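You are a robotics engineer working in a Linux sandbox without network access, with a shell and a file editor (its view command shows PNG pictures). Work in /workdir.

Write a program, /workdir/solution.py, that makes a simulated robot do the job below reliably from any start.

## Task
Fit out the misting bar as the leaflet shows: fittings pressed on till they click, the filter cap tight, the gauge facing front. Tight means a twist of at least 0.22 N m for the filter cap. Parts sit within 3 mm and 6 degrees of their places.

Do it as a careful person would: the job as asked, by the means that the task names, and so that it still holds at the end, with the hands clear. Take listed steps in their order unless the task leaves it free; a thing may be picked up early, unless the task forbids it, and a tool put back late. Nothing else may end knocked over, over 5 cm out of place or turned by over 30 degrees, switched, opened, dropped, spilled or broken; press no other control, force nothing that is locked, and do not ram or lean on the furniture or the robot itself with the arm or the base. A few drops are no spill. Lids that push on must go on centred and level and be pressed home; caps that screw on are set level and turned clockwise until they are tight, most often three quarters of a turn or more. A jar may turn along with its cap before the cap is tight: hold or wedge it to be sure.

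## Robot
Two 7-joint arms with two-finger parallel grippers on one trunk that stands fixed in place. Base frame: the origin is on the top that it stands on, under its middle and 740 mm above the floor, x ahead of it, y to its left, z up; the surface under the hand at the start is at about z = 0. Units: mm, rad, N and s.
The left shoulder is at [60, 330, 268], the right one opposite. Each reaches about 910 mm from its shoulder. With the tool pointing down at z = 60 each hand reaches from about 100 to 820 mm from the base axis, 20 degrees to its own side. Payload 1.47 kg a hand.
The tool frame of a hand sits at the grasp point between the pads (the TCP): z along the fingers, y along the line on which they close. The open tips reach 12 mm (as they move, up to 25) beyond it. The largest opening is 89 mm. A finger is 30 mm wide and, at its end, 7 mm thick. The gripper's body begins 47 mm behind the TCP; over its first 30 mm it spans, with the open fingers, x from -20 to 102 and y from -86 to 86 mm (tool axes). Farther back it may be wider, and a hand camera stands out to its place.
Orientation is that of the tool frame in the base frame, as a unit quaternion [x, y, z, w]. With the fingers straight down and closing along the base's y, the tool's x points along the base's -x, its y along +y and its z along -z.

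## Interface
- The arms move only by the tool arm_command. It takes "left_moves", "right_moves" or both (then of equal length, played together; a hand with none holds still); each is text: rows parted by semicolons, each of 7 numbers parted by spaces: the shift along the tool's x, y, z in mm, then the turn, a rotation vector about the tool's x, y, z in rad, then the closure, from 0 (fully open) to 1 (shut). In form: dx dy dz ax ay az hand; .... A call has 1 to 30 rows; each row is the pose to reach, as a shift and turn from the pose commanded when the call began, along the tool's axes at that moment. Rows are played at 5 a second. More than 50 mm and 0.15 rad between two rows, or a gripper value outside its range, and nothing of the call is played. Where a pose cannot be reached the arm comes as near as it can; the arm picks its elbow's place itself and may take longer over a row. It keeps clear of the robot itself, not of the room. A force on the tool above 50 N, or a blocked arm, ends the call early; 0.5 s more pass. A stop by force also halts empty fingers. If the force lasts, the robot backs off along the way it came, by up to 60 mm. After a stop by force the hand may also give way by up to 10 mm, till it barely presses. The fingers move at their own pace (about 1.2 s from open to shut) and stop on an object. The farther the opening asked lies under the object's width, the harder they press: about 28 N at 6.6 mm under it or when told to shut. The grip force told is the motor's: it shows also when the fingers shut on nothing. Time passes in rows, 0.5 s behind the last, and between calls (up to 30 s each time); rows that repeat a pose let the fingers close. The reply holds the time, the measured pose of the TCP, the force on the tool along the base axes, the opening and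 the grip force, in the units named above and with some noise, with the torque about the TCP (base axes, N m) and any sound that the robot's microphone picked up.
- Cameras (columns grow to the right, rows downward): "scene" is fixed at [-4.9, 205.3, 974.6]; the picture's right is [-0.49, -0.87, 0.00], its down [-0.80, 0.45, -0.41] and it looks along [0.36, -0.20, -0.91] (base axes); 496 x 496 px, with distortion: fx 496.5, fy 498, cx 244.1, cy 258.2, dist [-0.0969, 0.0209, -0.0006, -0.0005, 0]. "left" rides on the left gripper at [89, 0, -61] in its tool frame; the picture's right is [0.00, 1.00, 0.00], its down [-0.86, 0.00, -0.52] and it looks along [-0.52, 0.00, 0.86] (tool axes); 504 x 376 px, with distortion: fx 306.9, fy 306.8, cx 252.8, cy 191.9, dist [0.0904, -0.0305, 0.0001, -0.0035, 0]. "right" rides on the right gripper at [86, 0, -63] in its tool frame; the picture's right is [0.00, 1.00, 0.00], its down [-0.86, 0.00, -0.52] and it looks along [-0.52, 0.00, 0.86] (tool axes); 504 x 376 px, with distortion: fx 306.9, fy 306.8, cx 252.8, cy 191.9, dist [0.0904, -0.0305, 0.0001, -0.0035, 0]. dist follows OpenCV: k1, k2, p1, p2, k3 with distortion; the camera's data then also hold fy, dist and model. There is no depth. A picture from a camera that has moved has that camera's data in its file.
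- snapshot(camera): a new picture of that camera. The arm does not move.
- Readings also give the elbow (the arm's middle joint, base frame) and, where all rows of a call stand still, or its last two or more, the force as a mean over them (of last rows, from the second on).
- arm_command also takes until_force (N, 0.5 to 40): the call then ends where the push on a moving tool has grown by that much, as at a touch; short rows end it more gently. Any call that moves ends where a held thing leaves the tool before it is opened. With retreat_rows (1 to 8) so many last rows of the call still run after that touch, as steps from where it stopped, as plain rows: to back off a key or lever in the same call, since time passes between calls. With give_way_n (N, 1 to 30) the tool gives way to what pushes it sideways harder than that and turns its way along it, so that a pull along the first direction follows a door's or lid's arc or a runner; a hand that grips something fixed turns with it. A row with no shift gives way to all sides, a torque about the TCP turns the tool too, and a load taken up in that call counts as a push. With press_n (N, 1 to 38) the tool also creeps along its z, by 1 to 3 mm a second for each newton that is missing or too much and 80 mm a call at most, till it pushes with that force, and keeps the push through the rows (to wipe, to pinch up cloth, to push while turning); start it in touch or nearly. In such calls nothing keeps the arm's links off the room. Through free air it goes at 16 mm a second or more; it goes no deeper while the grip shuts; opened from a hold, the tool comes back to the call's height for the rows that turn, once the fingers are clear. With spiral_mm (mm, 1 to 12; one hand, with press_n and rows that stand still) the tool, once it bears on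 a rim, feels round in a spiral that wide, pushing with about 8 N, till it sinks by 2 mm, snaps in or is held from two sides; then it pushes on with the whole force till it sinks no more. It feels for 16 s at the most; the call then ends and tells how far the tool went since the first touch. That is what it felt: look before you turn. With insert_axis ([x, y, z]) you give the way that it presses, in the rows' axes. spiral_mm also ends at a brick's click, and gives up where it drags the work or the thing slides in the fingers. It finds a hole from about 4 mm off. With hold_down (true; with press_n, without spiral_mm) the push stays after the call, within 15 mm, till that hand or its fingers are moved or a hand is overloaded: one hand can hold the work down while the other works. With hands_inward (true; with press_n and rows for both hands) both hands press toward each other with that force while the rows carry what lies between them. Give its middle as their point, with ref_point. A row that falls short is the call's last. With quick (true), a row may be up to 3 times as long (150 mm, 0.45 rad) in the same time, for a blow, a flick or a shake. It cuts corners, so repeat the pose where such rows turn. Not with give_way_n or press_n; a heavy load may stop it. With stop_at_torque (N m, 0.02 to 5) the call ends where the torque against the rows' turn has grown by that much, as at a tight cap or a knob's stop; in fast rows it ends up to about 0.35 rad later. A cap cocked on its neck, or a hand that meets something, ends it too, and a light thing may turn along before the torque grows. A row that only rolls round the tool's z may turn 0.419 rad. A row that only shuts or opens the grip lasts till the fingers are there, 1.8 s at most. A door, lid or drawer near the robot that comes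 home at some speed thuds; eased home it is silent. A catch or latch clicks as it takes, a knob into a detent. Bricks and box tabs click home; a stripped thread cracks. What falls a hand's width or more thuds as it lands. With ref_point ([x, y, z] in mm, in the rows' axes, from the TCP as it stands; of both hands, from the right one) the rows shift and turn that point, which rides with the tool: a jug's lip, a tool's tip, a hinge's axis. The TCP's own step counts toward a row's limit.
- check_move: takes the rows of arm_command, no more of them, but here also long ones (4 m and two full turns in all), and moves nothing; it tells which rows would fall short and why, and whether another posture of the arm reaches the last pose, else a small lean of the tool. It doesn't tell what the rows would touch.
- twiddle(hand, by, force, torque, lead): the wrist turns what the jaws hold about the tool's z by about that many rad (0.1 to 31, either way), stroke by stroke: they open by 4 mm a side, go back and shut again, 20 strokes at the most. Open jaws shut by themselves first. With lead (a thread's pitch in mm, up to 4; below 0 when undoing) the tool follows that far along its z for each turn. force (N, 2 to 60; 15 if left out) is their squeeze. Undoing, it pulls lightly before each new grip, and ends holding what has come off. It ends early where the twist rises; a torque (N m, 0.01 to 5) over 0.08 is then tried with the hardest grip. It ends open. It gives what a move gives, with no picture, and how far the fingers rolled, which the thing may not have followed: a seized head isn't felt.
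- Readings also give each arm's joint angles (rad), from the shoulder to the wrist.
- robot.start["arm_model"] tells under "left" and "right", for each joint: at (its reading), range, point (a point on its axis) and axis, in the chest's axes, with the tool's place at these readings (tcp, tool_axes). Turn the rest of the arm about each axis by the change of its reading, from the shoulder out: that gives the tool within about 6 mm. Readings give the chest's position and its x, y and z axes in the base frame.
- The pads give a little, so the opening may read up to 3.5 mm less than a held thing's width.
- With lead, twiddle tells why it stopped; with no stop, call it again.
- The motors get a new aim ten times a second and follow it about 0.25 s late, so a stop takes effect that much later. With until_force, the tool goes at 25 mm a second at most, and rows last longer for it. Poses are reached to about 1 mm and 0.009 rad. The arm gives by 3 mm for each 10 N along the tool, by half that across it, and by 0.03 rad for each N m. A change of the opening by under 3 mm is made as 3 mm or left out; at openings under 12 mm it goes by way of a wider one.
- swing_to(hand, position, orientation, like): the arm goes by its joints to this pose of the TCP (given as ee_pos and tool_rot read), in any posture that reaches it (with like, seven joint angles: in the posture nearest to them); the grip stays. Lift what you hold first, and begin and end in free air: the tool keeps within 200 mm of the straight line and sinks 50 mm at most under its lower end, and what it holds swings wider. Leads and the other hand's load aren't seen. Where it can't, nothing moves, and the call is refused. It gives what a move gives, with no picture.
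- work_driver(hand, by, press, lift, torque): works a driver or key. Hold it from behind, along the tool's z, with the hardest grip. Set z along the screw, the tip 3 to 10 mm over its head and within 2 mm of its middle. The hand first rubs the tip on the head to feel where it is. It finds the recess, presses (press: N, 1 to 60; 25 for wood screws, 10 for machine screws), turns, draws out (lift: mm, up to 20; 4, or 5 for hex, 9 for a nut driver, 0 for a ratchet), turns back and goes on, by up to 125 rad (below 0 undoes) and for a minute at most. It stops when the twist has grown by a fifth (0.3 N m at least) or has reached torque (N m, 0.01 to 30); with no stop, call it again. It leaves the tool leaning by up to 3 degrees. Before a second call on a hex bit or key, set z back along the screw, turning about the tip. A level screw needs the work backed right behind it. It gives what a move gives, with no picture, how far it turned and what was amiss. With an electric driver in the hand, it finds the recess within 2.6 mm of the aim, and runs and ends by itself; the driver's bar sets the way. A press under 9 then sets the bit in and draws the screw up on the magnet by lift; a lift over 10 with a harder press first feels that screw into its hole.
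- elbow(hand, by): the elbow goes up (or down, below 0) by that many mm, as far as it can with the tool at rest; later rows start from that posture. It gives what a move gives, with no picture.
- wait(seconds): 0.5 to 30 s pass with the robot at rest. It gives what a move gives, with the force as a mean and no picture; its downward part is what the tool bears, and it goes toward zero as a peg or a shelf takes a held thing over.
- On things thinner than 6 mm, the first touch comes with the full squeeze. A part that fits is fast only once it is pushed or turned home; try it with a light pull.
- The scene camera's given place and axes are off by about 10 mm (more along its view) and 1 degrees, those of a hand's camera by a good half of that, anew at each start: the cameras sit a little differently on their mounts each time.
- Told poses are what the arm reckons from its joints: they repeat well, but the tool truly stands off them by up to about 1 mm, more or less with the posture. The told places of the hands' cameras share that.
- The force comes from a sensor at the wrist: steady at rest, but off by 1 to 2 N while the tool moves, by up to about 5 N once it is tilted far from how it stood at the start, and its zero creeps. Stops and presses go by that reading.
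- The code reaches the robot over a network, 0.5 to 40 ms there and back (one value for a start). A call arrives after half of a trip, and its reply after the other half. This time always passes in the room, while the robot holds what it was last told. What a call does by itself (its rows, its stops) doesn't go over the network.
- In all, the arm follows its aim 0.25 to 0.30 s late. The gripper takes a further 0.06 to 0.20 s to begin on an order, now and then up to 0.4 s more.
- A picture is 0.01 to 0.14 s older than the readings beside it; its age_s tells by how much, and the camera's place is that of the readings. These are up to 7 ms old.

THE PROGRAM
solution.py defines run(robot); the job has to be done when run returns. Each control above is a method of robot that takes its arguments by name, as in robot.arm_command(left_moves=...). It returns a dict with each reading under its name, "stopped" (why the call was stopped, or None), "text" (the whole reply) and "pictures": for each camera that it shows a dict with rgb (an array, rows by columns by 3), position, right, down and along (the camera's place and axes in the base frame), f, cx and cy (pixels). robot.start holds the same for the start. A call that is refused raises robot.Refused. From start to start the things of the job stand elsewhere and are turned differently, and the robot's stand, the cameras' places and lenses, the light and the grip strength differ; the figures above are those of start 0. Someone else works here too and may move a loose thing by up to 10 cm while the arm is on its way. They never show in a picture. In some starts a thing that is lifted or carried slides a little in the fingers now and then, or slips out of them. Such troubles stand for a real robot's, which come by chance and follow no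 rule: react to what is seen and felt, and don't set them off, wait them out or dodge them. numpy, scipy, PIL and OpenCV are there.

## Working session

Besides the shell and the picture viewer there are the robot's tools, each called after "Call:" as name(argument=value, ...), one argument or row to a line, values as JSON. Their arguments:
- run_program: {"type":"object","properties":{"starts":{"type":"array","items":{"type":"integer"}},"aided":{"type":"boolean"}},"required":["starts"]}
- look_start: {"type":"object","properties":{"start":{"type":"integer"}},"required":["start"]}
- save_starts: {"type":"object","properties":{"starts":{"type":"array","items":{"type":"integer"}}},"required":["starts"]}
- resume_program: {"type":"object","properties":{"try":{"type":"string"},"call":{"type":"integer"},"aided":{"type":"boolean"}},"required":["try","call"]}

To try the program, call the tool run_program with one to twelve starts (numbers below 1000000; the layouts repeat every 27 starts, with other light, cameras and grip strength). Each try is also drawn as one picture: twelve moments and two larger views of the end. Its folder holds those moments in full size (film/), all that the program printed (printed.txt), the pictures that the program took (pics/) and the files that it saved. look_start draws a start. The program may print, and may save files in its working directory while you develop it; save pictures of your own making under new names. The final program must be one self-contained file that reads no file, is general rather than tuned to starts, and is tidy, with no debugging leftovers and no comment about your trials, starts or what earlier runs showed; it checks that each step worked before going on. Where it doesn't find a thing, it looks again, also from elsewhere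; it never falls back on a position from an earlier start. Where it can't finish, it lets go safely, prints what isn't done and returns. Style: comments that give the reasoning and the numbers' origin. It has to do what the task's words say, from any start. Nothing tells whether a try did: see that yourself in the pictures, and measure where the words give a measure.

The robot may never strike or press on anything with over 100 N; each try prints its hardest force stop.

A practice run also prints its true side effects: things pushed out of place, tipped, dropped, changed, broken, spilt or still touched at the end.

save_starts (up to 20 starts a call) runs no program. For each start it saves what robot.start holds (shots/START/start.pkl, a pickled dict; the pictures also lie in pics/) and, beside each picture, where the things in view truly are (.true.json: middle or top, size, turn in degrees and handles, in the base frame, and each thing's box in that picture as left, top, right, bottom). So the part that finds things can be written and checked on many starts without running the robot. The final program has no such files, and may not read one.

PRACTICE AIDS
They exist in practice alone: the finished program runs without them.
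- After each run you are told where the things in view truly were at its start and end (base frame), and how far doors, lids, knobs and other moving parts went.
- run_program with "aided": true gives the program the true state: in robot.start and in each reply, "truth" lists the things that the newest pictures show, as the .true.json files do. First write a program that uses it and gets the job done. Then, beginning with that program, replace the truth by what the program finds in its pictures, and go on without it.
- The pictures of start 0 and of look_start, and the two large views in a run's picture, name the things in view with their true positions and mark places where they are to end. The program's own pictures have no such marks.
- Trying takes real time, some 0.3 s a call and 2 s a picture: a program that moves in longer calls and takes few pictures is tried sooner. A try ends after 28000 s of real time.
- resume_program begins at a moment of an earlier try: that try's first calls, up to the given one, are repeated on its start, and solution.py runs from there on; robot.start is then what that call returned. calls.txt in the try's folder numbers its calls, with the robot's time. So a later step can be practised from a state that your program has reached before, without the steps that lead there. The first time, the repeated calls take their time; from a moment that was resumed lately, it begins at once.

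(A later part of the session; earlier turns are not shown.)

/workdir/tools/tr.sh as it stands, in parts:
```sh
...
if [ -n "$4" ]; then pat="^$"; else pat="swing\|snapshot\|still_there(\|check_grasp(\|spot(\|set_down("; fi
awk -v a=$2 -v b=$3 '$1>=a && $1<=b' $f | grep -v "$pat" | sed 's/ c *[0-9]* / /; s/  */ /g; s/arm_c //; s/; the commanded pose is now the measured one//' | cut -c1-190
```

Call:
run_program(
  starts=[1029,1032,1012,1013,1014,1015,1016,1017,1018,1019,1020,1022],
  aided=true,
)

```text
start 1029: the program ran to its end; ended at 1740 s after 860 calls; force stops 2, the hardest at 50 N; side effects: none; picture: runs/044_start1029/film.png
truly, at the start (base frame, mm): misting bar stand middle [270.0, 61.0, 37.0], turned 168.0 degrees; filter screen middle [391.0, -179.0, 25.0], turned 47.0 degrees; red riser pipe middle [457.0, 203.0, 10.0], turned -29.0 degrees; red mist nozzle middle [322.0, 239.0, 18.0], turned 131.0 degrees; yellow riser pipe middle [390.0, 290.0, 61.0], turned -90.0 degrees; yellow mist nozzle middle [228.0, 328.0, 18.0], turned 120.0 degrees; green riser pipe middle [390.0, 350.0, 74.0], turned -90.0 degrees; green mist nozzle middle [301.0, 326.0, 18.0], turned 127.0 degrees; pressure gauge middle [441.0, -324.0, 13.0], turned -148.0 degrees; end stopper middle [228.0, -379.0, 20.0], turned 113.0 degrees; tap grip middle [224.0, 200.0, 17.0], turned -177.0 degrees; hose coupling middle [166.0, 338.0, 13.0], turned 158.0 degrees; leaflet middle [570.0, -7.0, 133.0], turned -94.0 degrees; ware board middle [310.0, 290.0, 13.0], turned -90.0 degrees; ware board middle [301.0, -295.0, 13.0], turned -88.0 degrees
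truly, at the end (base frame, mm): misting bar stand middle [270.0, 61.0, 37.0], turned 168.0 degrees; red riser pipe middle [175.0, 45.0, 75.0], turned 150.0 degrees; red mist nozzle middle [175.0, 45.0, 119.0], turned 41.0 degrees; yellow riser pipe middle [243.0, 30.0, 88.0], turned -116.0 degrees; yellow mist nozzle middle [243.0, 30.0, 145.0], turned 171.0 degrees; green riser pipe middle [312.0, 16.0, 100.0], turned 37.0 degrees; green mist nozzle middle [312.0, 16.0, 170.0], turned -165.0 degrees; filter cap middle [254.0, 102.0, 76.0], turned 6.0 degrees; pressure gauge middle [180.0, 118.0, 73.0], turned 167.0 degrees; end stopper middle [380.0, 1.0, 56.0], turned -121.0 degrees; tap grip middle [332.0, 85.0, 55.0], turned -11.0 degrees; hose coupling middle [395.0, 71.0, 71.0], turned -49.0 degrees
red nozzle: the fingers did not close on the red nozzle as planned
stopper: no longer in place: stopper
coupling: the coupling slipped out
tap: the tap slipped out
The misting bar is fitted out.

start 1032: the program ran to its end; ended at 1802 s after 890 calls; force stops 1, the hardest at 50 N; side effects: none; picture: runs/044_start1032/film.png
truly, at the start (base frame, mm): misting bar stand middle [235.0, -12.0, 37.0], turned -3.0 degrees; filter screen middle [457.0, -368.0, 11.0], turned -91.0 degrees; red riser pipe middle [325.0, 299.0, 19.0], turned -97.0 degrees; red mist nozzle middle [437.0, 301.0, 16.0], turned 29.0 degrees; yellow riser pipe middle [395.0, 296.0, 61.0], turned -91.0 degrees; yellow mist nozzle middle [337.0, 240.0, 18.0], turned -112.0 degrees; green riser pipe middle [396.0, 356.0, 74.0], turned -91.0 degrees; green mist nozzle middle [167.0, 307.0, 9.0], turned 167.0 degrees; filter cap middle [312.0, -354.0, 22.0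], turned -91.0 degrees; pressure gauge middle [392.0, -355.0, 47.0], turned -91.0 degrees; end stopper middle [187.0, -181.0, 11.0], turned 127.0 degrees; tap grip middle [190.0, 350.0, 15.0], turned -87.0 degrees; hose coupling middle [349.0, 169.0, 13.0], turned -77.0 degrees; leaflet middle [562.0, -3.0, 133.0], turned -87.0 degrees; ware board middle [315.0, 298.0, 13.0], turned -91.0 degrees; ware board middle [312.0, -309.0, 13.0], turned -91.0 degrees
truly, at the end (base frame, mm): misting bar stand middle [235.0, -12.0, 37.0], turned -3.0 degrees; red riser pipe middle [327.0, 19.0, 75.0], turned 72.0 degrees; red mist nozzle middle [327.0, 19.0, 119.0], turned 64.0 degrees; yellow riser pipe middle [257.0, 23.0, 88.0], turned 71.0 degrees; yellow mist nozzle middle [257.0, 23.0, 145.0], turned -26.0 degrees; green riser pipe middle [187.0, 27.0, 100.0], turned -174.0 degrees; green mist nozzle middle [187.0, 27.0, 170.0], turned -150.0 degrees; filter cap middle [258.0, -49.0, 76.0], turned 17.0 degrees; pressure gauge middle [333.0, -53.0, 73.0], turned -3.0 degrees; end stopper middle [117.0, 30.0, 56.0], turned 152.0 degrees; tap grip middle [178.0, -45.0, 55.0], turned -125.0 degrees; hose coupling middle [113.0, -42.0, 71.0], turned -99.0 degrees
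cap: no free way for the right hand
cap: no longer in place: gauge
coupling: the coupling slipped out
The misting bar is fitted out.

start 1012: the program ran to its end; ended at 1904 s after 928 calls; force stops 0; side effects: none; picture: runs/044_start1012/film.png
truly, at the start (base frame, mm): misting bar stand middle [259.0, -73.0, 37.0], turned 5.0 degrees; filter screen middle [436.0, -192.0, 11.0], turned 161.0 degrees; red riser pipe middle [185.0, 160.0, 10.0], turned 99.0 degrees; red mist nozzle middle [441.0, 317.0, 14.0], turned -1.0 degrees; yellow riser pipe middle [390.0, 290.0, 61.0], turned -90.0 degrees; yellow mist nozzle middle [268.0, 297.0, 18.0], turned 117.0 degrees; green riser pipe middle [390.0, 350.0, 74.0], turned -90.0 degrees; green mist nozzle middle [407.0, 162.0, 9.0], turned 4.0 degrees; filter cap middle [294.0, -349.0, 22.0], turned 144.0 degrees; pressure gauge middle [379.0, -380.0, 19.0], turned 100.0 degrees; end stopper middle [334.0, -282.0, 20.0], turned 99.0 degrees; tap grip middle [185.0, 287.0, 15.0], turned 42.0 degrees; ware board middle [310.0, 290.0, 13.0], turned -90.0 degrees; leaflet middle [569.0, -15.0, 133.0], turned -85.0 degrees; ware board middle [287.0, -298.0, 13.0], turned -97.0 degrees
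truly, at the end (base frame, mm): misting bar stand middle [259.0, -73.0, 37.0], turned 5.0 degrees; red riser pipe middle [346.0, -29.0, 75.0], turned -37.0 degrees; red mist nozzle middle [346.0, -29.0, 120.0], turned 101.0 degrees; yellow riser pipe middle [276.0, -35.0, 88.0], turned -54.0 degrees; yellow mist nozzle middle [276.0, -35.0, 144.0], turned -36.0 degrees; green riser pipe middle [207.0, -41.0, 100.0], turned -157.0 degrees; green mist nozzle middle [207.0, -41.0, 170.0], turned 64.0 degrees; filter cap middle [287.0, -107.0, 76.0], turned -13.0 degrees; pressure gauge middle [362.0, -100.0, 73.0], turned 5.0 degrees; end stopper middle [137.0, -47.0, 56.0], turned 86.0 degrees; tap grip middle [208.0, -113.0, 55.0], turned 125.0 degrees; hose coupling middle [142.0, -119.0, 71.0], turned -4.0 degrees
yellow riser: the yellow riser slipped out
red riser: the red riser slipped out
coupling: the coupling slipped out
The misting bar is fitted out.

start 1013: the program ran to its end; ended at 1564 s after 797 calls; force stops 2, the hardest at 50 N; side effects: none; picture: runs/044_start1013/film.png
truly, at the start (base frame, mm): misting bar stand middle [224.0, 24.0, 37.0], turned 15.0 degrees; filter screen middle [457.0, -348.0, 11.0], turned -93.0 degrees; red riser pipe middle [483.0, 265.0, 10.0], turned 152.0 degrees; red mist nozzle middle [469.0, 307.0, 9.0], turned 139.0 degrees; yellow riser pipe middle [390.0, 290.0, 61.0], turned -90.0 degrees; yellow mist nozzle middle [365.0, 163.0, 9.0], turned 4.0 degrees; green riser pipe middle [390.0, 350.0, 74.0], turned -90.0 degrees; green mist nozzle middle [348.0, 282.0, 18.0], turned 130.0 degrees; filter cap middle [305.0, -328.0, 22.0], turned -88.0 degrees; pressure gauge middle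 [385.0, -325.0, 47.0], turned -88.0 degrees; end stopper middle [253.0, -253.0, 20.0], turned 140.0 degrees; tap grip middle [207.0, 224.0, 17.0], turned 45.0 degrees; hose coupling middle [171.0, 311.0, 13.0], turned 166.0 degrees; leaflet middle [574.0, -21.0, 133.0], turned -92.0 degrees; ware board middle [310.0, 290.0, 13.0], turned -90.0 degrees
truly, at the end (base frame, mm): misting bar stand middle [224.0, 24.0, 37.0], turned 15.0 degrees; red riser pipe middle [302.0, 83.0, 75.0], turned -27.0 degrees; red mist nozzle middle [302.0, 83.0, 120.0], turned 15.0 degrees; yellow riser pipe middle [234.0, 64.0, 88.0], turned 44.0 degrees; yellow mist nozzle middle [234.0, 64.0, 145.0], turned -8.0 degrees; green riser pipe middle [167.0, 46.0, 100.0], turned -178.0 degrees; green mist nozzle middle [167.0, 46.0, 169.0], turned 55.0 degrees; filter cap middle [258.0, -4.0, 76.0], turned 125.0 degrees; pressure gauge middle [330.0, 16.0, 73.0], turned 15.0 degrees; end stopper middle [99.0, 28.0, 56.0], turned 37.0 degrees; tap grip middle [181.0, -25.0, 55.0], turned 135.0 degrees; hose coupling middle [118.0, -42.0, 71.0], turned 44.0 degrees
The misting bar is fitted out.

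start 1014: the program ran to its end; ended at 1488 s after 765 calls; force stops 0; side effects: none; picture: runs/044_start1014/film.png
truly, at the start (base frame, mm): misting bar stand middle [250.0, 75.0, 37.0], turned 179.0 degrees; filter screen middle [201.0, -304.0, 34.0], turned -41.0 degrees; red riser pipe middle [196.0, 344.0, 19.0], turned 30.0 degrees; red mist nozzle middle [278.0, 264.0, 18.0], turned -38.0 degrees; yellow riser pipe middle [384.0, 297.0, 61.0], turned -83.0 degrees; yellow mist nozzle middle [440.0, 330.0, 9.0], turned 29.0 degrees; green riser pipe middle [377.0, 356.0, 74.0], turned -83.0 degrees; green mist nozzle middle [211.0, 269.0, 18.0], turned -174.0 degrees; filter cap middle [293.0, -353.0, 22.0], turned -50.0 degrees; pressure gauge middle [393.0, -355.0, 47.0], turned -85.0 degrees; end stopper middle [205.0, -253.0, 20.0], turned 10.0 degrees; tap grip middle [322.0, 276.0, 17.0], turned 28.0 degrees; hose coupling middle [186.0, 205.0, 19.0], turned -147.0 degrees; leaflet middle [556.0, -21.0, 133.0], turned -90.0 degrees; ware board middle [305.0, 287.0, 13.0], turned -83.0 degrees; ware board middle [309.0, -317.0, 13.0], turned -85.0 degrees
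truly, at the end (base frame, mm): misting bar stand middle [251.0, 75.0, 37.0], turned 179.0 degrees; red riser pipe middle [160.0, 40.0, 75.0], turned -100.0 degrees; red mist nozzle middle [160.0, 40.0, 120.0], turned -125.0 degrees; yellow riser pipe middle [230.0, 39.0, 88.0], turned 59.0 degrees; yellow mist nozzle middle [230.0, 39.0, 144.0], turned -145.0 degrees; green riser pipe middle [300.0, 38.0, 100.0], turned 57.0 degrees; green mist nozzle middle [300.0, 38.0, 169.0], turned -141.0 degrees; filter cap middle [226.0, 111.0, 76.0], turned -75.0 degrees; pressure gauge middle [151.0, 113.0, 73.0], turned 179.0 degrees; end stopper middle [370.0, 36.0, 56.0], turned -71.0 degrees; tap grip middle [306.0, 109.0, 55.0], turned 180.0 degrees; hose coupling middle [371.0, 108.0, 71.0], turned -174.0 degrees
green nozzle: no longer in place: tap, coupling
The misting bar is fitted out.

start 1015: the program ran to its end; ended at 1564 s after 808 calls; force stops 2, the hardest at 50 N; side effects: none; picture: runs/044_start1015/film.png
truly, at the start (base frame, mm): misting bar stand middle [265.0, -121.0, 37.0], turned 90.0 degrees; filter screen middle [461.0, -377.0, 11.0], turned -103.0 degrees; red riser pipe middle [182.0, 244.0, 15.0], turned -163.0 degrees; red mist nozzle middle [343.0, 217.0, 18.0], turned -104.0 degrees; yellow riser pipe middle [390.0, 190.0, 61.0], turned -90.0 degrees; yellow mist nozzle middle [277.0, 149.0, 18.0], turned -58.0 degrees; green riser pipe middle [390.0, 250.0, 74.0], turned -90.0 degrees; green mist nozzle middle [193.0, 166.0, 18.0], turned -56.0 degrees; filter cap middle [309.0, -435.0, 22.0], turned -91.0 degrees; pressure gauge middle [431.0, -425.0, 19.0], turned -18.0 degrees; end stopper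 middle [222.0, -454.0, 20.0], turned 142.0 degrees; tap grip middle [370.0, 54.0, 8.0], turned 180.0 degrees; hose coupling middle [211.0, 55.0, 13.0], turned -100.0 degrees; leaflet middle [584.0, -59.0, 133.0], turned -89.0 degrees; ware board middle [310.0, 190.0, 13.0], turned -90.0 degrees; ware board middle [310.0, -390.0, 13.0], turned -91.0 degrees
truly, at the end (base frame, mm): misting bar stand middle [265.0, -121.0, 37.0], turned 90.0 degrees; red riser pipe middle [229.0, -31.0, 75.0], turned 95.0 degrees; red mist nozzle middle [229.0, -31.0, 119.0], turned 49.0 degrees; yellow riser pipe middle [229.0, -101.0, 88.0], turned 51.0 degrees; yellow mist nozzle middle [229.0, -101.0, 144.0], turned 84.0 degrees; green riser pipe middle [230.0, -171.0, 100.0], turned -103.0 degrees; green mist nozzle middle [230.0, -171.0, 169.0], turned 110.0 degrees; filter cap middle [301.0, -96.0, 76.0], turned -161.0 degrees; pressure gauge middle [301.0, -21.0, 73.0], turned 91.0 degrees; end stopper middle [230.0, -241.0, 56.0], turned -68.0 degrees; tap grip middle [302.0, -176.0, 55.0], turned -28.0 degrees; hose coupling middle [302.0, -241.0, 71.0], turned 162.0 degrees
The misting bar is fitted out.

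start 1016: the program ran to its end; ended at 1676 s after 859 calls; force stops 0; side effects: none; picture: runs/044_start1016/film.png
truly, at the start (base frame, mm): misting bar stand middle [261.0, -20.0, 37.0], turned 27.0 degrees; filter screen middle [209.0, -377.0, 34.0], turned 2.0 degrees; red riser pipe middle [213.0, 198.0, 16.0], turned -162.0 degrees; red mist nozzle middle [279.0, 252.0, 18.0], turned 31.0 degrees; yellow riser pipe middle [388.0, 291.0, 61.0], turned -91.0 degrees; yellow mist nozzle middle [197.0, 263.0, 18.0], turned 78.0 degrees; green riser pipe middle [389.0, 351.0, 74.0], turned -91.0 degrees; green mist nozzle middle [444.0, 340.0, 13.0], turned -41.0 degrees; filter cap middle [292.0, -345.0, 22.0], turned -73.0 degrees; pressure gauge middle [368.0, -321.0, 47.0], turned -73.0 degrees; end stopper middle [198.0, -288.0, 20.0], turned 38.0 degrees; tap grip middle [414.0, 140.0, 8.0], turned 80.0 degrees; hose coupling middle [234.0, 352.0, 21.0], turned -118.0 degrees; leaflet middle [558.0, 32.0, 133.0], turned -88.0 degrees; ware board middle [308.0, 292.0, 13.0], turned -91.0 degrees
truly, at the end (base frame, mm): misting bar stand middle [261.0, -20.0, 37.0], turned 26.0 degrees; red riser pipe middle [326.0, 52.0, 75.0], turned -61.0 degrees; red mist nozzle middle [326.0, 52.0, 119.0], turned -14.0 degrees; yellow riser pipe middle [263.0, 21.0, 88.0], turned 3.0 degrees; yellow mist nozzle middle [263.0, 21.0, 144.0], turned -41.0 degrees; green riser pipe middle [200.0, -10.0, 100.0], turned 161.0 degrees; green mist nozzle middle [200.0, -10.0, 169.0], turned 13.0 degrees; filter cap middle [299.0, -41.0, 76.0], turned 121.0 degrees; pressure gauge middle [367.0, -8.0, 73.0], turned 27.0 degrees; end stopper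 middle [138.0, -41.0, 56.0], turned -56.0 degrees; tap grip middle [228.0, -77.0, 55.0], turned 86.0 degrees; hose coupling middle [170.0, -106.0, 71.0], turned -78.0 degrees
The misting bar is fitted out.

start 1017: the program ran to its end; ended at 1394 s after 727 calls; force stops 2, the hardest at 50 N; side effects: none; picture: runs/044_start1017/film.png
truly, at the start (base frame, mm): misting bar stand middle [265.0, -7.0, 37.0], turned -96.0 degrees; filter screen middle [276.0, -194.0, 34.0], turned 145.0 degrees; red riser pipe middle [311.0, 235.0, 19.0], turned -66.0 degrees; red mist nozzle middle [356.0, 206.0, 18.0], turned 46.0 degrees; yellow riser pipe middle [390.0, 290.0, 61.0], turned -90.0 degrees; yellow mist nozzle middle [219.0, 162.0, 9.0], turned -93.0 degrees; green riser pipe middle [390.0, 350.0, 74.0], turned -90.0 degrees; green mist nozzle middle [444.0, 334.0, 13.0], turned -53.0 degrees; filter cap middle [298.0, -348.0, 22.0], turned -138.0 degrees; pressure gauge middle [394.0, -330.0, 47.0], turned -91.0 degrees; end stopper middle [430.0, -403.0, 11.0], turned -83.0 degrees; tap grip middle [196.0, 276.0, 17.0], turned -50.0 degrees; hose coupling middle [328.0, 291.0, 21.0], turned 33.0 degrees; leaflet middle [578.0, 45.0, 133.0], turned -91.0 degrees; ware board middle [310.0, 290.0, 13.0], turned -90.0 degrees; ware board middle [314.0, -284.0, 13.0], turned -91.0 degrees
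truly, at the end (base frame, mm): misting bar stand middle [264.0, -7.0, 37.0], turned -96.0 degrees; red riser pipe middle [291.0, -100.0, 75.0], turned -39.0 degrees; red mist nozzle middle [291.0, -100.0, 120.0], turned -39.0 degrees; yellow riser pipe middle [298.0, -30.0, 88.0], turned -178.0 degrees; yellow mist nozzle middle [298.0, -30.0, 144.0], turned -133.0 degrees; green riser pipe middle [305.0, 39.0, 100.0], turned -98.0 degrees; green mist nozzle middle [305.0, 39.0, 169.0], turned 102.0 degrees; filter cap middle [226.0, -28.0, 76.0], turned -7.0 degrees; pressure gauge middle [219.0, -103.0, 73.0], turned -96.0 degrees; end stopper middle [312.0, 109.0, 56.0], turned 34.0 degrees; tap grip middle [234.0, 51.0, 55.0], turned 144.0 degrees; hose coupling middle [240.0, 116.0, 71.0], turned 75.0 degrees
The misting bar is fitted out.

start 1018: the program ran to its end; ended at 1550 s after 775 calls; force stops 1, the hardest at 50 N; side effects: none; picture: runs/044_start1018/film.png
truly, at the start (base frame, mm): misting bar stand middle [279.0, 243.0, 37.0], turned -91.0 degrees; red riser pipe middle [351.0, 595.0, 19.0], turned -13.0 degrees; red mist nozzle middle [262.0, 600.0, 18.0], turned 107.0 degrees; yellow riser pipe middle [384.0, 551.0, 61.0], turned -97.0 degrees; yellow mist nozzle middle [150.0, 600.0, 9.0], turned 3.0 degrees; green riser pipe middle [391.0, 611.0, 74.0], turned -97.0 degrees; green mist nozzle middle [428.0, 569.0, 16.0], turned -14.0 degrees; filter cap middle [289.0, -73.0, 22.0], turned -59.0 degrees; pressure gauge middle [447.0, -91.0, 13.0], turned -40.0 degrees; end stopper middle [420.0, 117.0, 11.0], turned 108.0 degrees; tap grip middle [402.0, 402.0, 8.0], turned -98.0 degrees; hose coupling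 middle [331.0, 528.0, 21.0], turned -179.0 degrees; leaflet middle [562.0, 220.0, 133.0], turned -87.0 degrees; ware board middle [308.0, -55.0, 13.0], turned -90.0 degrees; ware board middle [304.0, 562.0, 13.0], turned -97.0 degrees
truly, at the end (base frame, mm): misting bar stand middle [279.0, 243.0, 37.0], turned -91.0 degrees; red riser pipe middle [314.0, 152.0, 75.0], turned -1.0 degrees; red mist nozzle middle [314.0, 152.0, 120.0], turned -30.0 degrees; yellow riser pipe middle [315.0, 222.0, 88.0], turned -137.0 degrees; yellow mist nozzle middle [315.0, 222.0, 145.0], turned 51.0 degrees; green riser pipe middle [316.0, 292.0, 100.0], turned 27.0 degrees; green mist nozzle middle [316.0, 292.0, 169.0], turned -68.0 degrees; filter cap middle [243.0, 219.0, 76.0], turned -161.0 degrees; pressure gauge middle [241.0, 144.0, 73.0], turned -91.0 degrees; end stopper middle [318.0, 362.0, 56.0], turned 87.0 degrees; tap grip middle [244.0, 299.0, 55.0], turned -30.0 degrees; hose coupling middle [246.0, 364.0, 71.0], turned -1.0 degrees
red riser: no longer in place: green nozzle
The misting bar is fitted out.

start 1019: the program ran to its end; ended at 1838 s after 952 calls; force stops 2, the hardest at 50 N; side effects: none; picture: runs/044_start1019/film.png
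truly, at the start (base frame, mm): misting bar stand middle [271.0, 36.0, 37.0], turned 151.0 degrees; filter screen middle [224.0, -342.0, 34.0], turned 141.0 degrees; red riser pipe middle [187.0, 239.0, 15.0], turned 179.0 degrees; red mist nozzle middle [310.0, 350.0, 25.0], turned -90.0 degrees; yellow riser pipe middle [390.0, 290.0, 61.0], turned -90.0 degrees; yellow mist nozzle middle [350.0, 225.0, 18.0], turned 105.0 degrees; green riser pipe middle [390.0, 350.0, 74.0], turned -90.0 degrees; green mist nozzle middle [443.0, 306.0, 9.0], turned 79.0 degrees; filter cap middle [287.0, -316.0, 22.0], turned 99.0 degrees; pressure gauge middle [383.0, -330.0, 47.0], turned -94.0 degrees; end stopper middle [327.0, -401.0, 11.0], turned 27.0 degrees; tap grip middle [290.0, 259.0, 17.0], turned 60.0 degrees; hose coupling middle [426.0, 250.0, 21.0], turned 158.0 degrees; ware board middle [310.0, 290.0, 13.0], turned -90.0 degrees; leaflet middle [576.0, -45.0, 133.0], turned -88.0 degrees
truly, at the end (base frame, mm): misting bar stand middle [271.0, 38.0, 37.0], turned 152.0 degrees; red riser pipe middle [175.0, 49.0, 75.0], turned 177.0 degrees; red mist nozzle middle [175.0, 49.0, 119.0], turned 166.0 degrees; yellow riser pipe middle [236.0, 15.0, 88.0], turned -137.0 degrees; yellow mist nozzle middle [236.0, 15.0, 145.0], turned -155.0 degrees; green riser pipe middle [298.0, -18.0, 100.0], turned 27.0 degrees; green mist nozzle middle [298.0, -18.0, 169.0], turned -172.0 degrees; filter cap middle [266.0, 81.0, 76.0], turned 98.0 degrees; pressure gauge middle [200.0, 117.0, 73.0], turned 152.0 degrees; end stopper middle [359.0, -51.0, 56.0], turned 69.0 degrees; tap grip middle [337.0, 43.0, 55.0], turned -30.0 degrees; hose coupling middle [394.0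, 12.0, 71.0], turned 37.0 degrees
tap: the fingers did not close on the tap as planned
The misting bar is fitted out.

start 1020: the program ran to its end; ended at 1593 s after 813 calls; force stops 1, the hardest at 50 N; side effects: none; picture: runs/044_start1020/film.png
truly, at the start (base frame, mm): misting bar stand middle [252.0, -115.0, 37.0], turned -88.0 degrees; filter screen middle [209.0, -384.0, 34.0], turned 126.0 degrees; red riser pipe middle [477.0, 248.0, 10.0], turned -131.0 degrees; red mist nozzle middle [338.0, 262.0, 18.0], turned 22.0 degrees; yellow riser pipe middle [390.0, 190.0, 61.0], turned -90.0 degrees; yellow mist nozzle middle [273.0, 248.0, 18.0], turned 138.0 degrees; green riser pipe middle [390.0, 250.0, 74.0], turned -90.0 degrees; green mist nozzle middle [413.0, 39.0, 9.0], turned 161.0 degrees; filter cap middle [343.0, -444.0, 22.0], turned -38.0 degrees; pressure gauge middle [440.0, -449.0, 17.0], turned 151.0 degrees; end stopper middle [352.0, -321.0, 20.0], turned 163.0 degrees; tap grip middle [400.0, 84.0, 15.0], turned -63.0 degrees; leaflet middle [558.0, -106.0, 133.0], turned -88.0 degrees; ware board middle [310.0, 190.0, 13.0], turned -90.0 degrees; ware board middle [310.0, -390.0, 13.0], turned -90.0 degrees
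truly, at the end (base frame, mm): misting bar stand middle [251.0, -115.0, 37.0], turned -88.0 degrees; red riser pipe middle [290.0, -203.0, 75.0], turned -102.0 degrees; red mist nozzle middle [290.0, -203.0, 119.0], turned -51.0 degrees; yellow riser pipe middle [288.0, -133.0, 88.0], turned -2.0 degrees; yellow mist nozzle middle [288.0, -133.0, 145.0], turned -32.0 degrees; green riser pipe middle [286.0, -63.0, 100.0], turned 36.0 degrees; green mist nozzle middle [286.0, -63.0, 170.0], turned -50.0 degrees; filter cap middle [216.0, -141.0, 76.0], turned 71.0 degrees; pressure gauge middle [219.0, -216.0, 73.0], turned -88.0 degrees; end stopper middle [283.0, 7.0, 56.0], turned -1.0 degrees; tap grip middle [214.0, -61.0, 55.0], turned 32.0 degrees; hose coupling middle [211.0, 4.0, 71.0], turned 130.0 degrees
stopper: the stopper slipped out
The misting bar is fitted out.

start 1022: the program ran to its end; ended at 2001 s after 962 calls; force stops 1, the hardest at 50 N; side effects: mist coupling on the floor; picture: runs/044_start1022/film.png
truly, at the start (base frame, mm): misting bar stand middle [230.0, -5.0, 37.0], turned 7.0 degrees; filter screen middle [206.0, -230.0, 34.0], turned 38.0 degrees; red riser pipe middle [206.0, 347.0, 19.0], turned 9.0 degrees; red mist nozzle middle [414.0, 171.0, 9.0], turned -22.0 degrees; yellow riser pipe middle [383.0, 289.0, 61.0], turned -86.0 degrees; yellow mist nozzle middle [191.0, 286.0, 18.0], turned 68.0 degrees; green riser pipe middle [379.0, 349.0, 74.0], turned -86.0 degrees; green mist nozzle middle [344.0, 217.0, 18.0], turned -168.0 degrees; filter cap middle [297.0, -313.0, 22.0], turned 155.0 degrees; pressure gauge middle [412.0, -341.0, 14.0], turned -157.0 degrees; end stopper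 middle [252.0, -230.0, 20.0], turned 82.0 degrees; tap grip middle [259.0, 271.0, 17.0], turned -13.0 degrees; hose coupling middle [251.0, 350.0, 21.0], turned -110.0 degrees; leaflet middle [553.0, 22.0, 133.0], turned -92.0 degrees; ware board middle [303.0, 283.0, 13.0], turned -86.0 degrees; ware board middle [285.0, -286.0, 13.0], turned -99.0 degrees
truly, at the end (base frame, mm): misting bar stand middle [230.0, -6.0, 37.0], turned 7.0 degrees; red riser pipe middle [315.0, 40.0, 75.0], turned -143.0 degrees; red mist nozzle middle [315.0, 41.0, 120.0], turned 26.0 degrees; yellow riser pipe middle [246.0, 32.0, 88.0], turned -3.0 degrees; yellow mist nozzle middle [246.0, 32.0, 144.0], turned -17.0 degrees; green riser pipe middle [176.0, 24.0, 100.0], turned -152.0 degrees; green mist nozzle middle [176.0, 25.0, 170.0], turned 0.0 degrees; filter cap middle [259.0, -39.0, 76.0], turned -3.0 degrees; pressure gauge middle [333.0, -30.0, 73.0], turned 7.0 degrees; end stopper middle [107.0, 16.0, 56.0], turned -54.0 degrees; tap grip middle [179.0, -48.0, 55.0], turned 68.0 degrees
red riser: the red riser slipped out
stopper: the stopper slipped out
stopper: the fingers don't get down to the stopper
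coupling: the left hand's swing was stopped: stopped (left hand): the held thing left the tool; the commanded pose is now the measured one
coupling: the coupling slipped out
coupling: no longer in place: tap
coupling: something is in the left hand's way
coupling: the coupling slipped out
coupling: the coupling is nowhere to be seen
coupling: the coupling is nowhere to be seen
coupling: the coupling is nowhere to be seen
Not done: coupling
```

```bash
cd /workdir; for r in runs/044_*; do b=$(basename $r); mkdir -p data/states/$b; cp $r/states.pkl $r/log.pkl $r/trace.txt data/states/$b/; done; mkdir -p data/044; cp -r runs/044_start1022 runs/044_start1029 runs/044_start1032 runs/044_start1019 data/044/; n=$(grep -n "fit_out(coupling)" runs/044_start1022/trace.txt | cut -d: -f1); awk -v n=$n 'NR>=n && NR<n+175' runs/044_start1022/trace.txt | grep -v "still_there\|snapshot\|free_hand\|catch_up\|mount XX\|insert XX" | sed 's/ c *[0-9]* / /; s/  */ /g; s/arm_c //; s/; the commanded.*one//; s/ tz[-0-9.]*//' | cut -c1-180
```

```text
 681 t1455.5 fit_out(coupling)
 681 t1455.5 mount(coupling)
 681 t1455.5 lay_out(coupling, inf, True)
 681 t1455.5 lay_out -> (<l c3.6 phi90 lean37d w54 o67 h1.5 q[-0.6 -0.3 0.0 2.8 0.4 1.3 0.4]>,.)
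 681 t1455.5 take(coupling, <l c3.6 phi90 lean37d w54 o67 h1.5 q[-0.6 -0.3 0.0 2.8 0.4 1.3 0.4]>)
 682 t1488.1 . swing l n1 p[251.8 352.3 234.5] f[-0.4 -0.5 -0.1] g0.0 q[-0.6 -0.6 -0.0 2.6 0.4 1.7 0.6]
 683 t1489.9 . l n1 p[252.2 353.1 234.7] f[-0.4 -0.3 -0.2] g66.3
 685 t1496.7 . l n7 {'until_force': 6.0} p[251.8 352.4 82.1] f[-0.3 -0.2 0.0] g66.3
 687 t1498.0 . l n1 {'until_force': 6.0} p[251.3 352.7 66.6] f[-0.2 -0.2 0.2] g66.3
 688 t1500.5 . l n10 {'until_force': 4} p[251.8 353.0 37.2] f[-0.3 -0.1 0.0] g66.3
 689 t1502.5 . l n1 p[251.7 353.0 37.2] f[-0.4 -0.1 0.2] g54.1
 690 t1503.9 . l n4 p[251.8 353.1 67.5] f[-0.3 -0.3 -0.9] g54.1
 691 t1505.5 . l n5 p[251.2 353.1 238.3] f[-0.4 -0.1 -1.1] g54.1
 691 t1505.5 lay_down(.)
 691 t1505.5 bring_over(., 23.09)
 692 t1507.2 . swing l n1 p[263.4 376.9 233.6] f[-0.4 -0.9 0.2] g21.6 q[-0.6 -0.5 0.1 2.5 0.2 1.7 0.2] STOP stopped (left hand): the held thing left the tool HEARD thud
 692 t1507.2 bring_over XX Setback: the left hand's swing was stopped: stopped (left hand): the held thing left the tool
 692 t1507.2 lay_down XX Setback: the left hand's swing was stopped: stopped (left hand): the held thing left the tool
 692 t1507.2 PRINT coupling: the left hand's swing was stopped: stopped (left hand): the held thing left the tool
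 692 t1507.2 recover(coupling, .)
 693 t1508.0 . l n1 p[262.9 377.6 242.5] f[-0.5 -0.3 -0.1] g0.0
 693 t1508.0 recover XX Slipped: the coupling slipped out
 693 t1508.0 PRINT coupling: the coupling slipped out
 693 t1508.0 recover(coupling, .)
 694 t1508.8 . l n1 p[262.9 377.8 253.4] f[-0.5 -0.3 -0.2] g0.0
 694 t1508.8 find(coupling)
 695 t1510.1 . swing l n1 p[286.0 401.5 244.1] f[-0.2 -0.3 -0.1] g0.0 q[-0.3 -0.9 0.0 2.7 0.0 1.3 0.2]
 697 t1512.2 . swing l n1 p[306.6 288.9 221.9] f[-0.4 -0.3 -0.2] g0.0 q[0.3 -0.6 0.0 2.6 -0.2 1.4 -0.6]
 699 t1514.5 . swing l n1 p[181.3 467.6 220.5] f[-0.3 -0.3 -0.2] g0.0 q[-0.0 -1.5 -1.0 2.7 -0.4 1.7 -1.9]
 700 t1514.5 spot((.,.,.), coupling, [262.9 377.6 242.5], 230.00)
 700 t1514.5 spot -> True err[8.2 -7.0 17.4] tilt 16.4/90 at[268 280 39]
 701 t1518.2 . swing l n1 p[311.5 280.7 184.0] f[-0.3 -0.4 0.0] g0.0 q[0.2 -0.4 -0.0 2.6 0.0 1.3 -2.5]
 703 t1520.9 . swing l n1 p[310.4 352.9 164.3] f[-0.3 -0.5 0.0] g0.0 q[-0.4 -0.3 -0.0 2.5 0.3 1.4 -1.6]
 705 t1523.0 . swing l n1 p[309.8 206.4 163.7] f[-0.2 -0.2 -0.3] g0.0 q[0.6 -0.1 0.0 2.4 -0.2 1.4 -1.4]
 706 t1523.0 spot((.,.,.,.,.,.), coupling, [268.2 280.0 39.4], 60.00)
 706 t1523.0 spot -> True err[0.4 1.4 1.6] tilt 98.2/90 at[260 288 24]
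 706 t1523.0 find -> None err[0.4 1.4 1.6] tilt 98.2/90 at[260 288 24]
 706 t1523.0 mount(coupling)
 706 t1523.0 lay_out(coupling, 10.10, False)
 706 t1523.0 lay_out -> (<l c3.8 phi97 lean23d w26 o39 h1.7 q[-0.1 -0.5 0.0 2.8 0.3 1.1 2.1]>,.)
 706 t1523.0 take(coupling, <l c3.8 phi97 lean23d w26 o39 h1.7 q[-0.1 -0.5 0.0 2.8 0.3 1.1 2.1]>)
 707 t1553.7 . swing l n1 p[274.0 287.8 235.3] f[-0.3 -0.4 -0.3] g0.0 q[-0.1 -0.7 0.0 2.6 0.3 1.5 2.2]
 708 t1555.1 . l n1 p[274.0 287.8 235.2] f[-0.2 -0.5 -0.2] g40.0
 709 t1555.1 take XX Moved: no longer in place: tap
 709 t1555.1 PRINT coupling: no longer in place: tap
 709 t1555.1 recover(coupling, .)
 710 t1556.0 . l n1 p[274.6 287.8 245.0] f[-0.3 -0.3 -0.2] g40.0
 710 t1556.0 find(tap)
 711 t1557.6 . swing l n1 p[281.4 233.9 160.2] f[-0.2 -0.3 -0.2] g40.0 q[0.6 -0.5 -0.0 2.7 -0.2 1.2 2.2]
 713 t1559.7 . swing l n1 p[300.9 344.9 140.9] f[-0.4 -0.1 -0.1] g40.0 q[-0.4 -0.3 -0.0 2.6 0.4 1.3 1.5]
 715 t1562.8 . swing l n1 p[280.7 232.9 159.9] f[-0.3 -0.3 -0.3] g40.0 q[0.5 -0.5 0.0 2.7 -0.1 1.2 -0.4]
 716 t1562.8 spot((.,.,.), tap, [258.7 271.7 16.5], 60.00)
 716 t1562.8 spot -> True err[-0.5 -0.1 -1.2] tilt 1.1/0 at[244 253 16]
 716 t1562.8 find -> None err[-0.5 -0.1 -1.2] tilt 1.1/0 at[244 253 16]
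 716 t1562.8 find(coupling)
 717 t1566.1 . swing l n1 p[303.6 288.4 167.4] f[-0.3 -0.4 -0.1] g40.0 q[0.2 -0.5 -0.0 2.6 0.0 1.3 -2.0]
 719 t1568.0 . swing l n1 p[302.1 361.3 148.9] f[-0.4 -0.2 -0.3] g40.0 q[-0.4 -0.3 -0.0 2.6 0.3 1.3 -1.1]
 721 t1573.0 . swing l n1 p[301.9 361.2 148.4] f[-0.3 -0.3 -0.1] g40.0 q[-0.5 -0.3 0.0 2.6 0.3 1.3 2.5]
 722 t1573.0 find -> None err[-0.7 0.1 -0.9] tilt 90.0/90 at[259 287 21]
 722 t1573.0 mount(coupling)
 722 t1573.0 lay_out(coupling, inf, True)
 722 t1573.0 lay_out -> (<l c3.2 phi90 lean37u w54 o67 h1.6 q[-0.2 -0.3 0.0 2.7 0.4 1.3 -2.8]>,.)
 722 t1573.0 take(coupling, <l c3.2 phi90 lean37u w54 o67 h1.6 q[-0.2 -0.3 0.0 2.7 0.4 1.3 -2.8]>)
 723 t1609.6 . swing l n1 p[261.0 288.5 234.9] f[-0.4 -0.1 -0.4] g40.0 q[-0.2 -0.5 -0.1 2.5 0.3 1.7 -2.6]
 724 t1611.0 . l n1 p[261.0 288.4 234.9] f[-0.3 -0.2 -0.3] g66.8
 726 t1617.7 . l n7 {'until_force': 6.0} p[261.1 288.8 84.4] f[-0.5 -0.3 -0.1] g66.8
 728 t1618.9 . l n1 {'until_force': 6.0} p[260.2 288.6 69.0] f[-0.4 -0.4 -0.3] g66.8
 729 t1621.7 . l n11 {'until_force': 4} p[261.1 288.2 39.7] f[-0.5 -0.3 -0.1] g66.8
 730 t1623.5 . l n1 p[261.0 288.2 39.6] f[-0.3 -0.3 0.2] g54.1
 731 t1624.8 . l n4 p[260.9 287.8 69.3] f[-0.4 -0.4 -1.2] g54.1
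 732 t1626.4 . l n5 p[260.3 287.7 241.7] f[-0.4 -0.4 -1.1] g54.1
 732 t1626.4 lay_down(.)
 732 t1626.4 bring_over(., 23.09)
 733 t1629.8 . swing l n1 p[331.8 476.8 234.9] f[-0.5 -0.5 -1.2] g54.1 q[-0.5 -0.5 0.0 2.4 -0.0 1.3 -0.3]
 735 t1633.4 . l n8 {'until_force': 6.0} p[331.1 476.3 158.4] f[-0.3 -0.4 -0.3] g30.7 STOP stopped in row 4 (left hand): the held thing left the tool HEARD thud
 735 t1633.4 bring_over XX Setback: something is in the left hand's way
 735 t1633.4 lay_down XX Setback: something is in the left hand's way
 735 t1633.4 PRINT coupling: something is in the left hand's way
 735 t1633.4 recover(coupling, .)
 736 t1634.2 . l n1 p[330.9 475.9 167.6] f[-0.6 -0.5 -0.5] g0.0 HEARD thud
 736 t1634.2 recover XX Slipped: the coupling slipped out
 736 t1634.2 PRINT coupling: the coupling slipped out
 736 t1634.2 recover(coupling, .)
 737 t1635.0 . l n1 p[331.6 475.9 178.5] f[-0.3 -0.5 -0.5] g0.0
 738 t1636.0 . l n2 p[331.0 476.3 235.5] f[-0.4 -0.4 -0.3] g0.0
 738 t1636.0 find(coupling)
 739 t1637.4 . swing l n1 p[299.1 467.2 290.5] f[-0.5 -0.1 -0.6] g0.0 q[-0.7 -1.0 0.0 2.7 0.2 1.2 -0.7]
 741 t1640.1 . swing l n1 p[362.1 300.3 237.9] f[-0.5 -0.3 -0.2] g0.0 q[0.4 -0.2 0.0 2.2 -0.4 1.6 -2.2]
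 743 t1641.9 . swing l n1 p[490.8 411.2 237.8] f[-0.5 -0.2 -0.1] g0.0 q[-0.1 0.4 0.0 1.5 -0.1 1.8 -1.7]
 744 t1641.9 spot((.,.,.), coupling, [330.9 475.9 167.6], 230.00)
 744 t1641.9 spot -> False
 745 t1644.4 . swing l n1 p[347.3 132.4 289.9] f[-0.4 -0.3 -0.4] g0.0 q[0.5 -0.2 0.0 2.1 0.1 1.6 -2.1]
 747 t1646.5 . swing l n1 p[421.1 254.7 254.2] f[-0.5 -0.5 -0.2] g0.0 q[-0.1 -0.1 -0.0 2.1 0.5 1.5 -1.3]
 749 t1648.5 . swing l n1 p[359.3 -24.5 222.8] f[-0.3 -0.3 -0.4] g0.0 q[0.9 0.5 0.0 1.4 -0.1 1.9 -1.2]
 750 t1648.5 spot((.,.,.), coupling, [300.0 150.0 0.0], 230.00)
 750 t1648.5 spot -> False
 751 t1650.9 . swing l n1 p[333.4 -153.3 276.8] f[-0.5 -0.3 -0.4] g0.0 q[0.9 0.4 0.0 1.3 0.2 1.6 -1.7]
 753 t1652.8 . swing l n1 p[172.7 -101.7 250.6] f[-0.3 -0.6 -0.4] g0.0 q[1.4 -0.1 0.0 2.1 -0.3 1.1 -2.1]
 755 t1655.2 . swing l n1 p[400.5 -35.0 243.4] f[-0.6 -0.3 -0.1] g0.0 q[0.6 0.1 -0.0 2.0 0.7 1.1 -0.8]
 756 t1655.2 spot((.,.,.), coupling, [300.0 -150.0 0.0], 230.00)
 756 t1655.2 spot -> False
 757 t1657.7 . swing l n1 p[268.4 449.1 250.7] f[-0.4 -0.4 -0.3] g0.0 q[-0.8 -0.8 -0.0 2.6 0.3 1.4 -1.9]
 759 t1659.7 . swing l n1 p[426.1 378.6 206.6] f[-0.5 -0.4 -0.3] g0.0 q[-0.1 0.2 0.0 1.9 -0.1 1.7 -1.7]
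 761 t1661.4 . swing l n1 p[320.1 278.1 206.7] f[-0.5 -0.5 -0.3] g0.0 q[0.5 -0.3 0.0 2.4 -0.3 1.5 -2.0]
 762 t1661.4 spot((.,.,.), coupling, [300.0 420.0 0.0], 230.00)
 762 t1661.4 spot -> False
 763 t1664.3 . swing l n1 p[173.7 607.7 338.4] f[-0.5 -0.4 -0.2] g0.0 q[-1.1 -0.3 -0.0 2.0 -0.1 1.8 -2.0]
 764 t1666.8 . swing l n1 p[-186.4 444.1 343.0] f[-0.4 -0.4 -0.3] g0.0 q[-2.6 -0.1 -0.1 1.9 -0.0 2.1 -2.0]
 765 t1670.2 . swing r n1 p[307.3 -449.3 280.8] f[0.4 0.2 -0.2] g0.0 q[-0.7 -0.7 -0.0 2.5 0.3 1.4 -1.8]
 767 t1673.1 . swing r n1 p[291.8 -581.8 231.6] f[0.0 0.4 -0.3] g0.0 q[-1.2 -0.2 0.0 2.3 0.5 1.4 -0.8]
```

```bash
cd /workdir && ls && wc -l src/*.py && cat tools/build.sh
```

```text
__pycache__
data
exp
final_042.py
pics
runs
shots
solution.py
src
src_ctx10
src_ctx11
src_ctx3
src_ctx4
src_ctx5
src_ctx7
src_ctx8
src_ctx9
start0
tools
view
   177 src/a_geometry.py
   261 src/b_kit.py
   515 src/c_vision.py
   272 src/d_space.py
   273 src/e_hand.py
   272 src/f_bench.py
   209 src/g_plan.py
   550 src/h_job.py
  2529 total
#!/bin/bash
cd /workdir
if [ "$1" = final ]; then cat src/[a-z]_*.py > solution.py; else shift; cat src/[a-z]_*.py "$@" tools/hook.py > solution.py; fi
python3 -m py_compile solution.py && wc -l solution.py
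```

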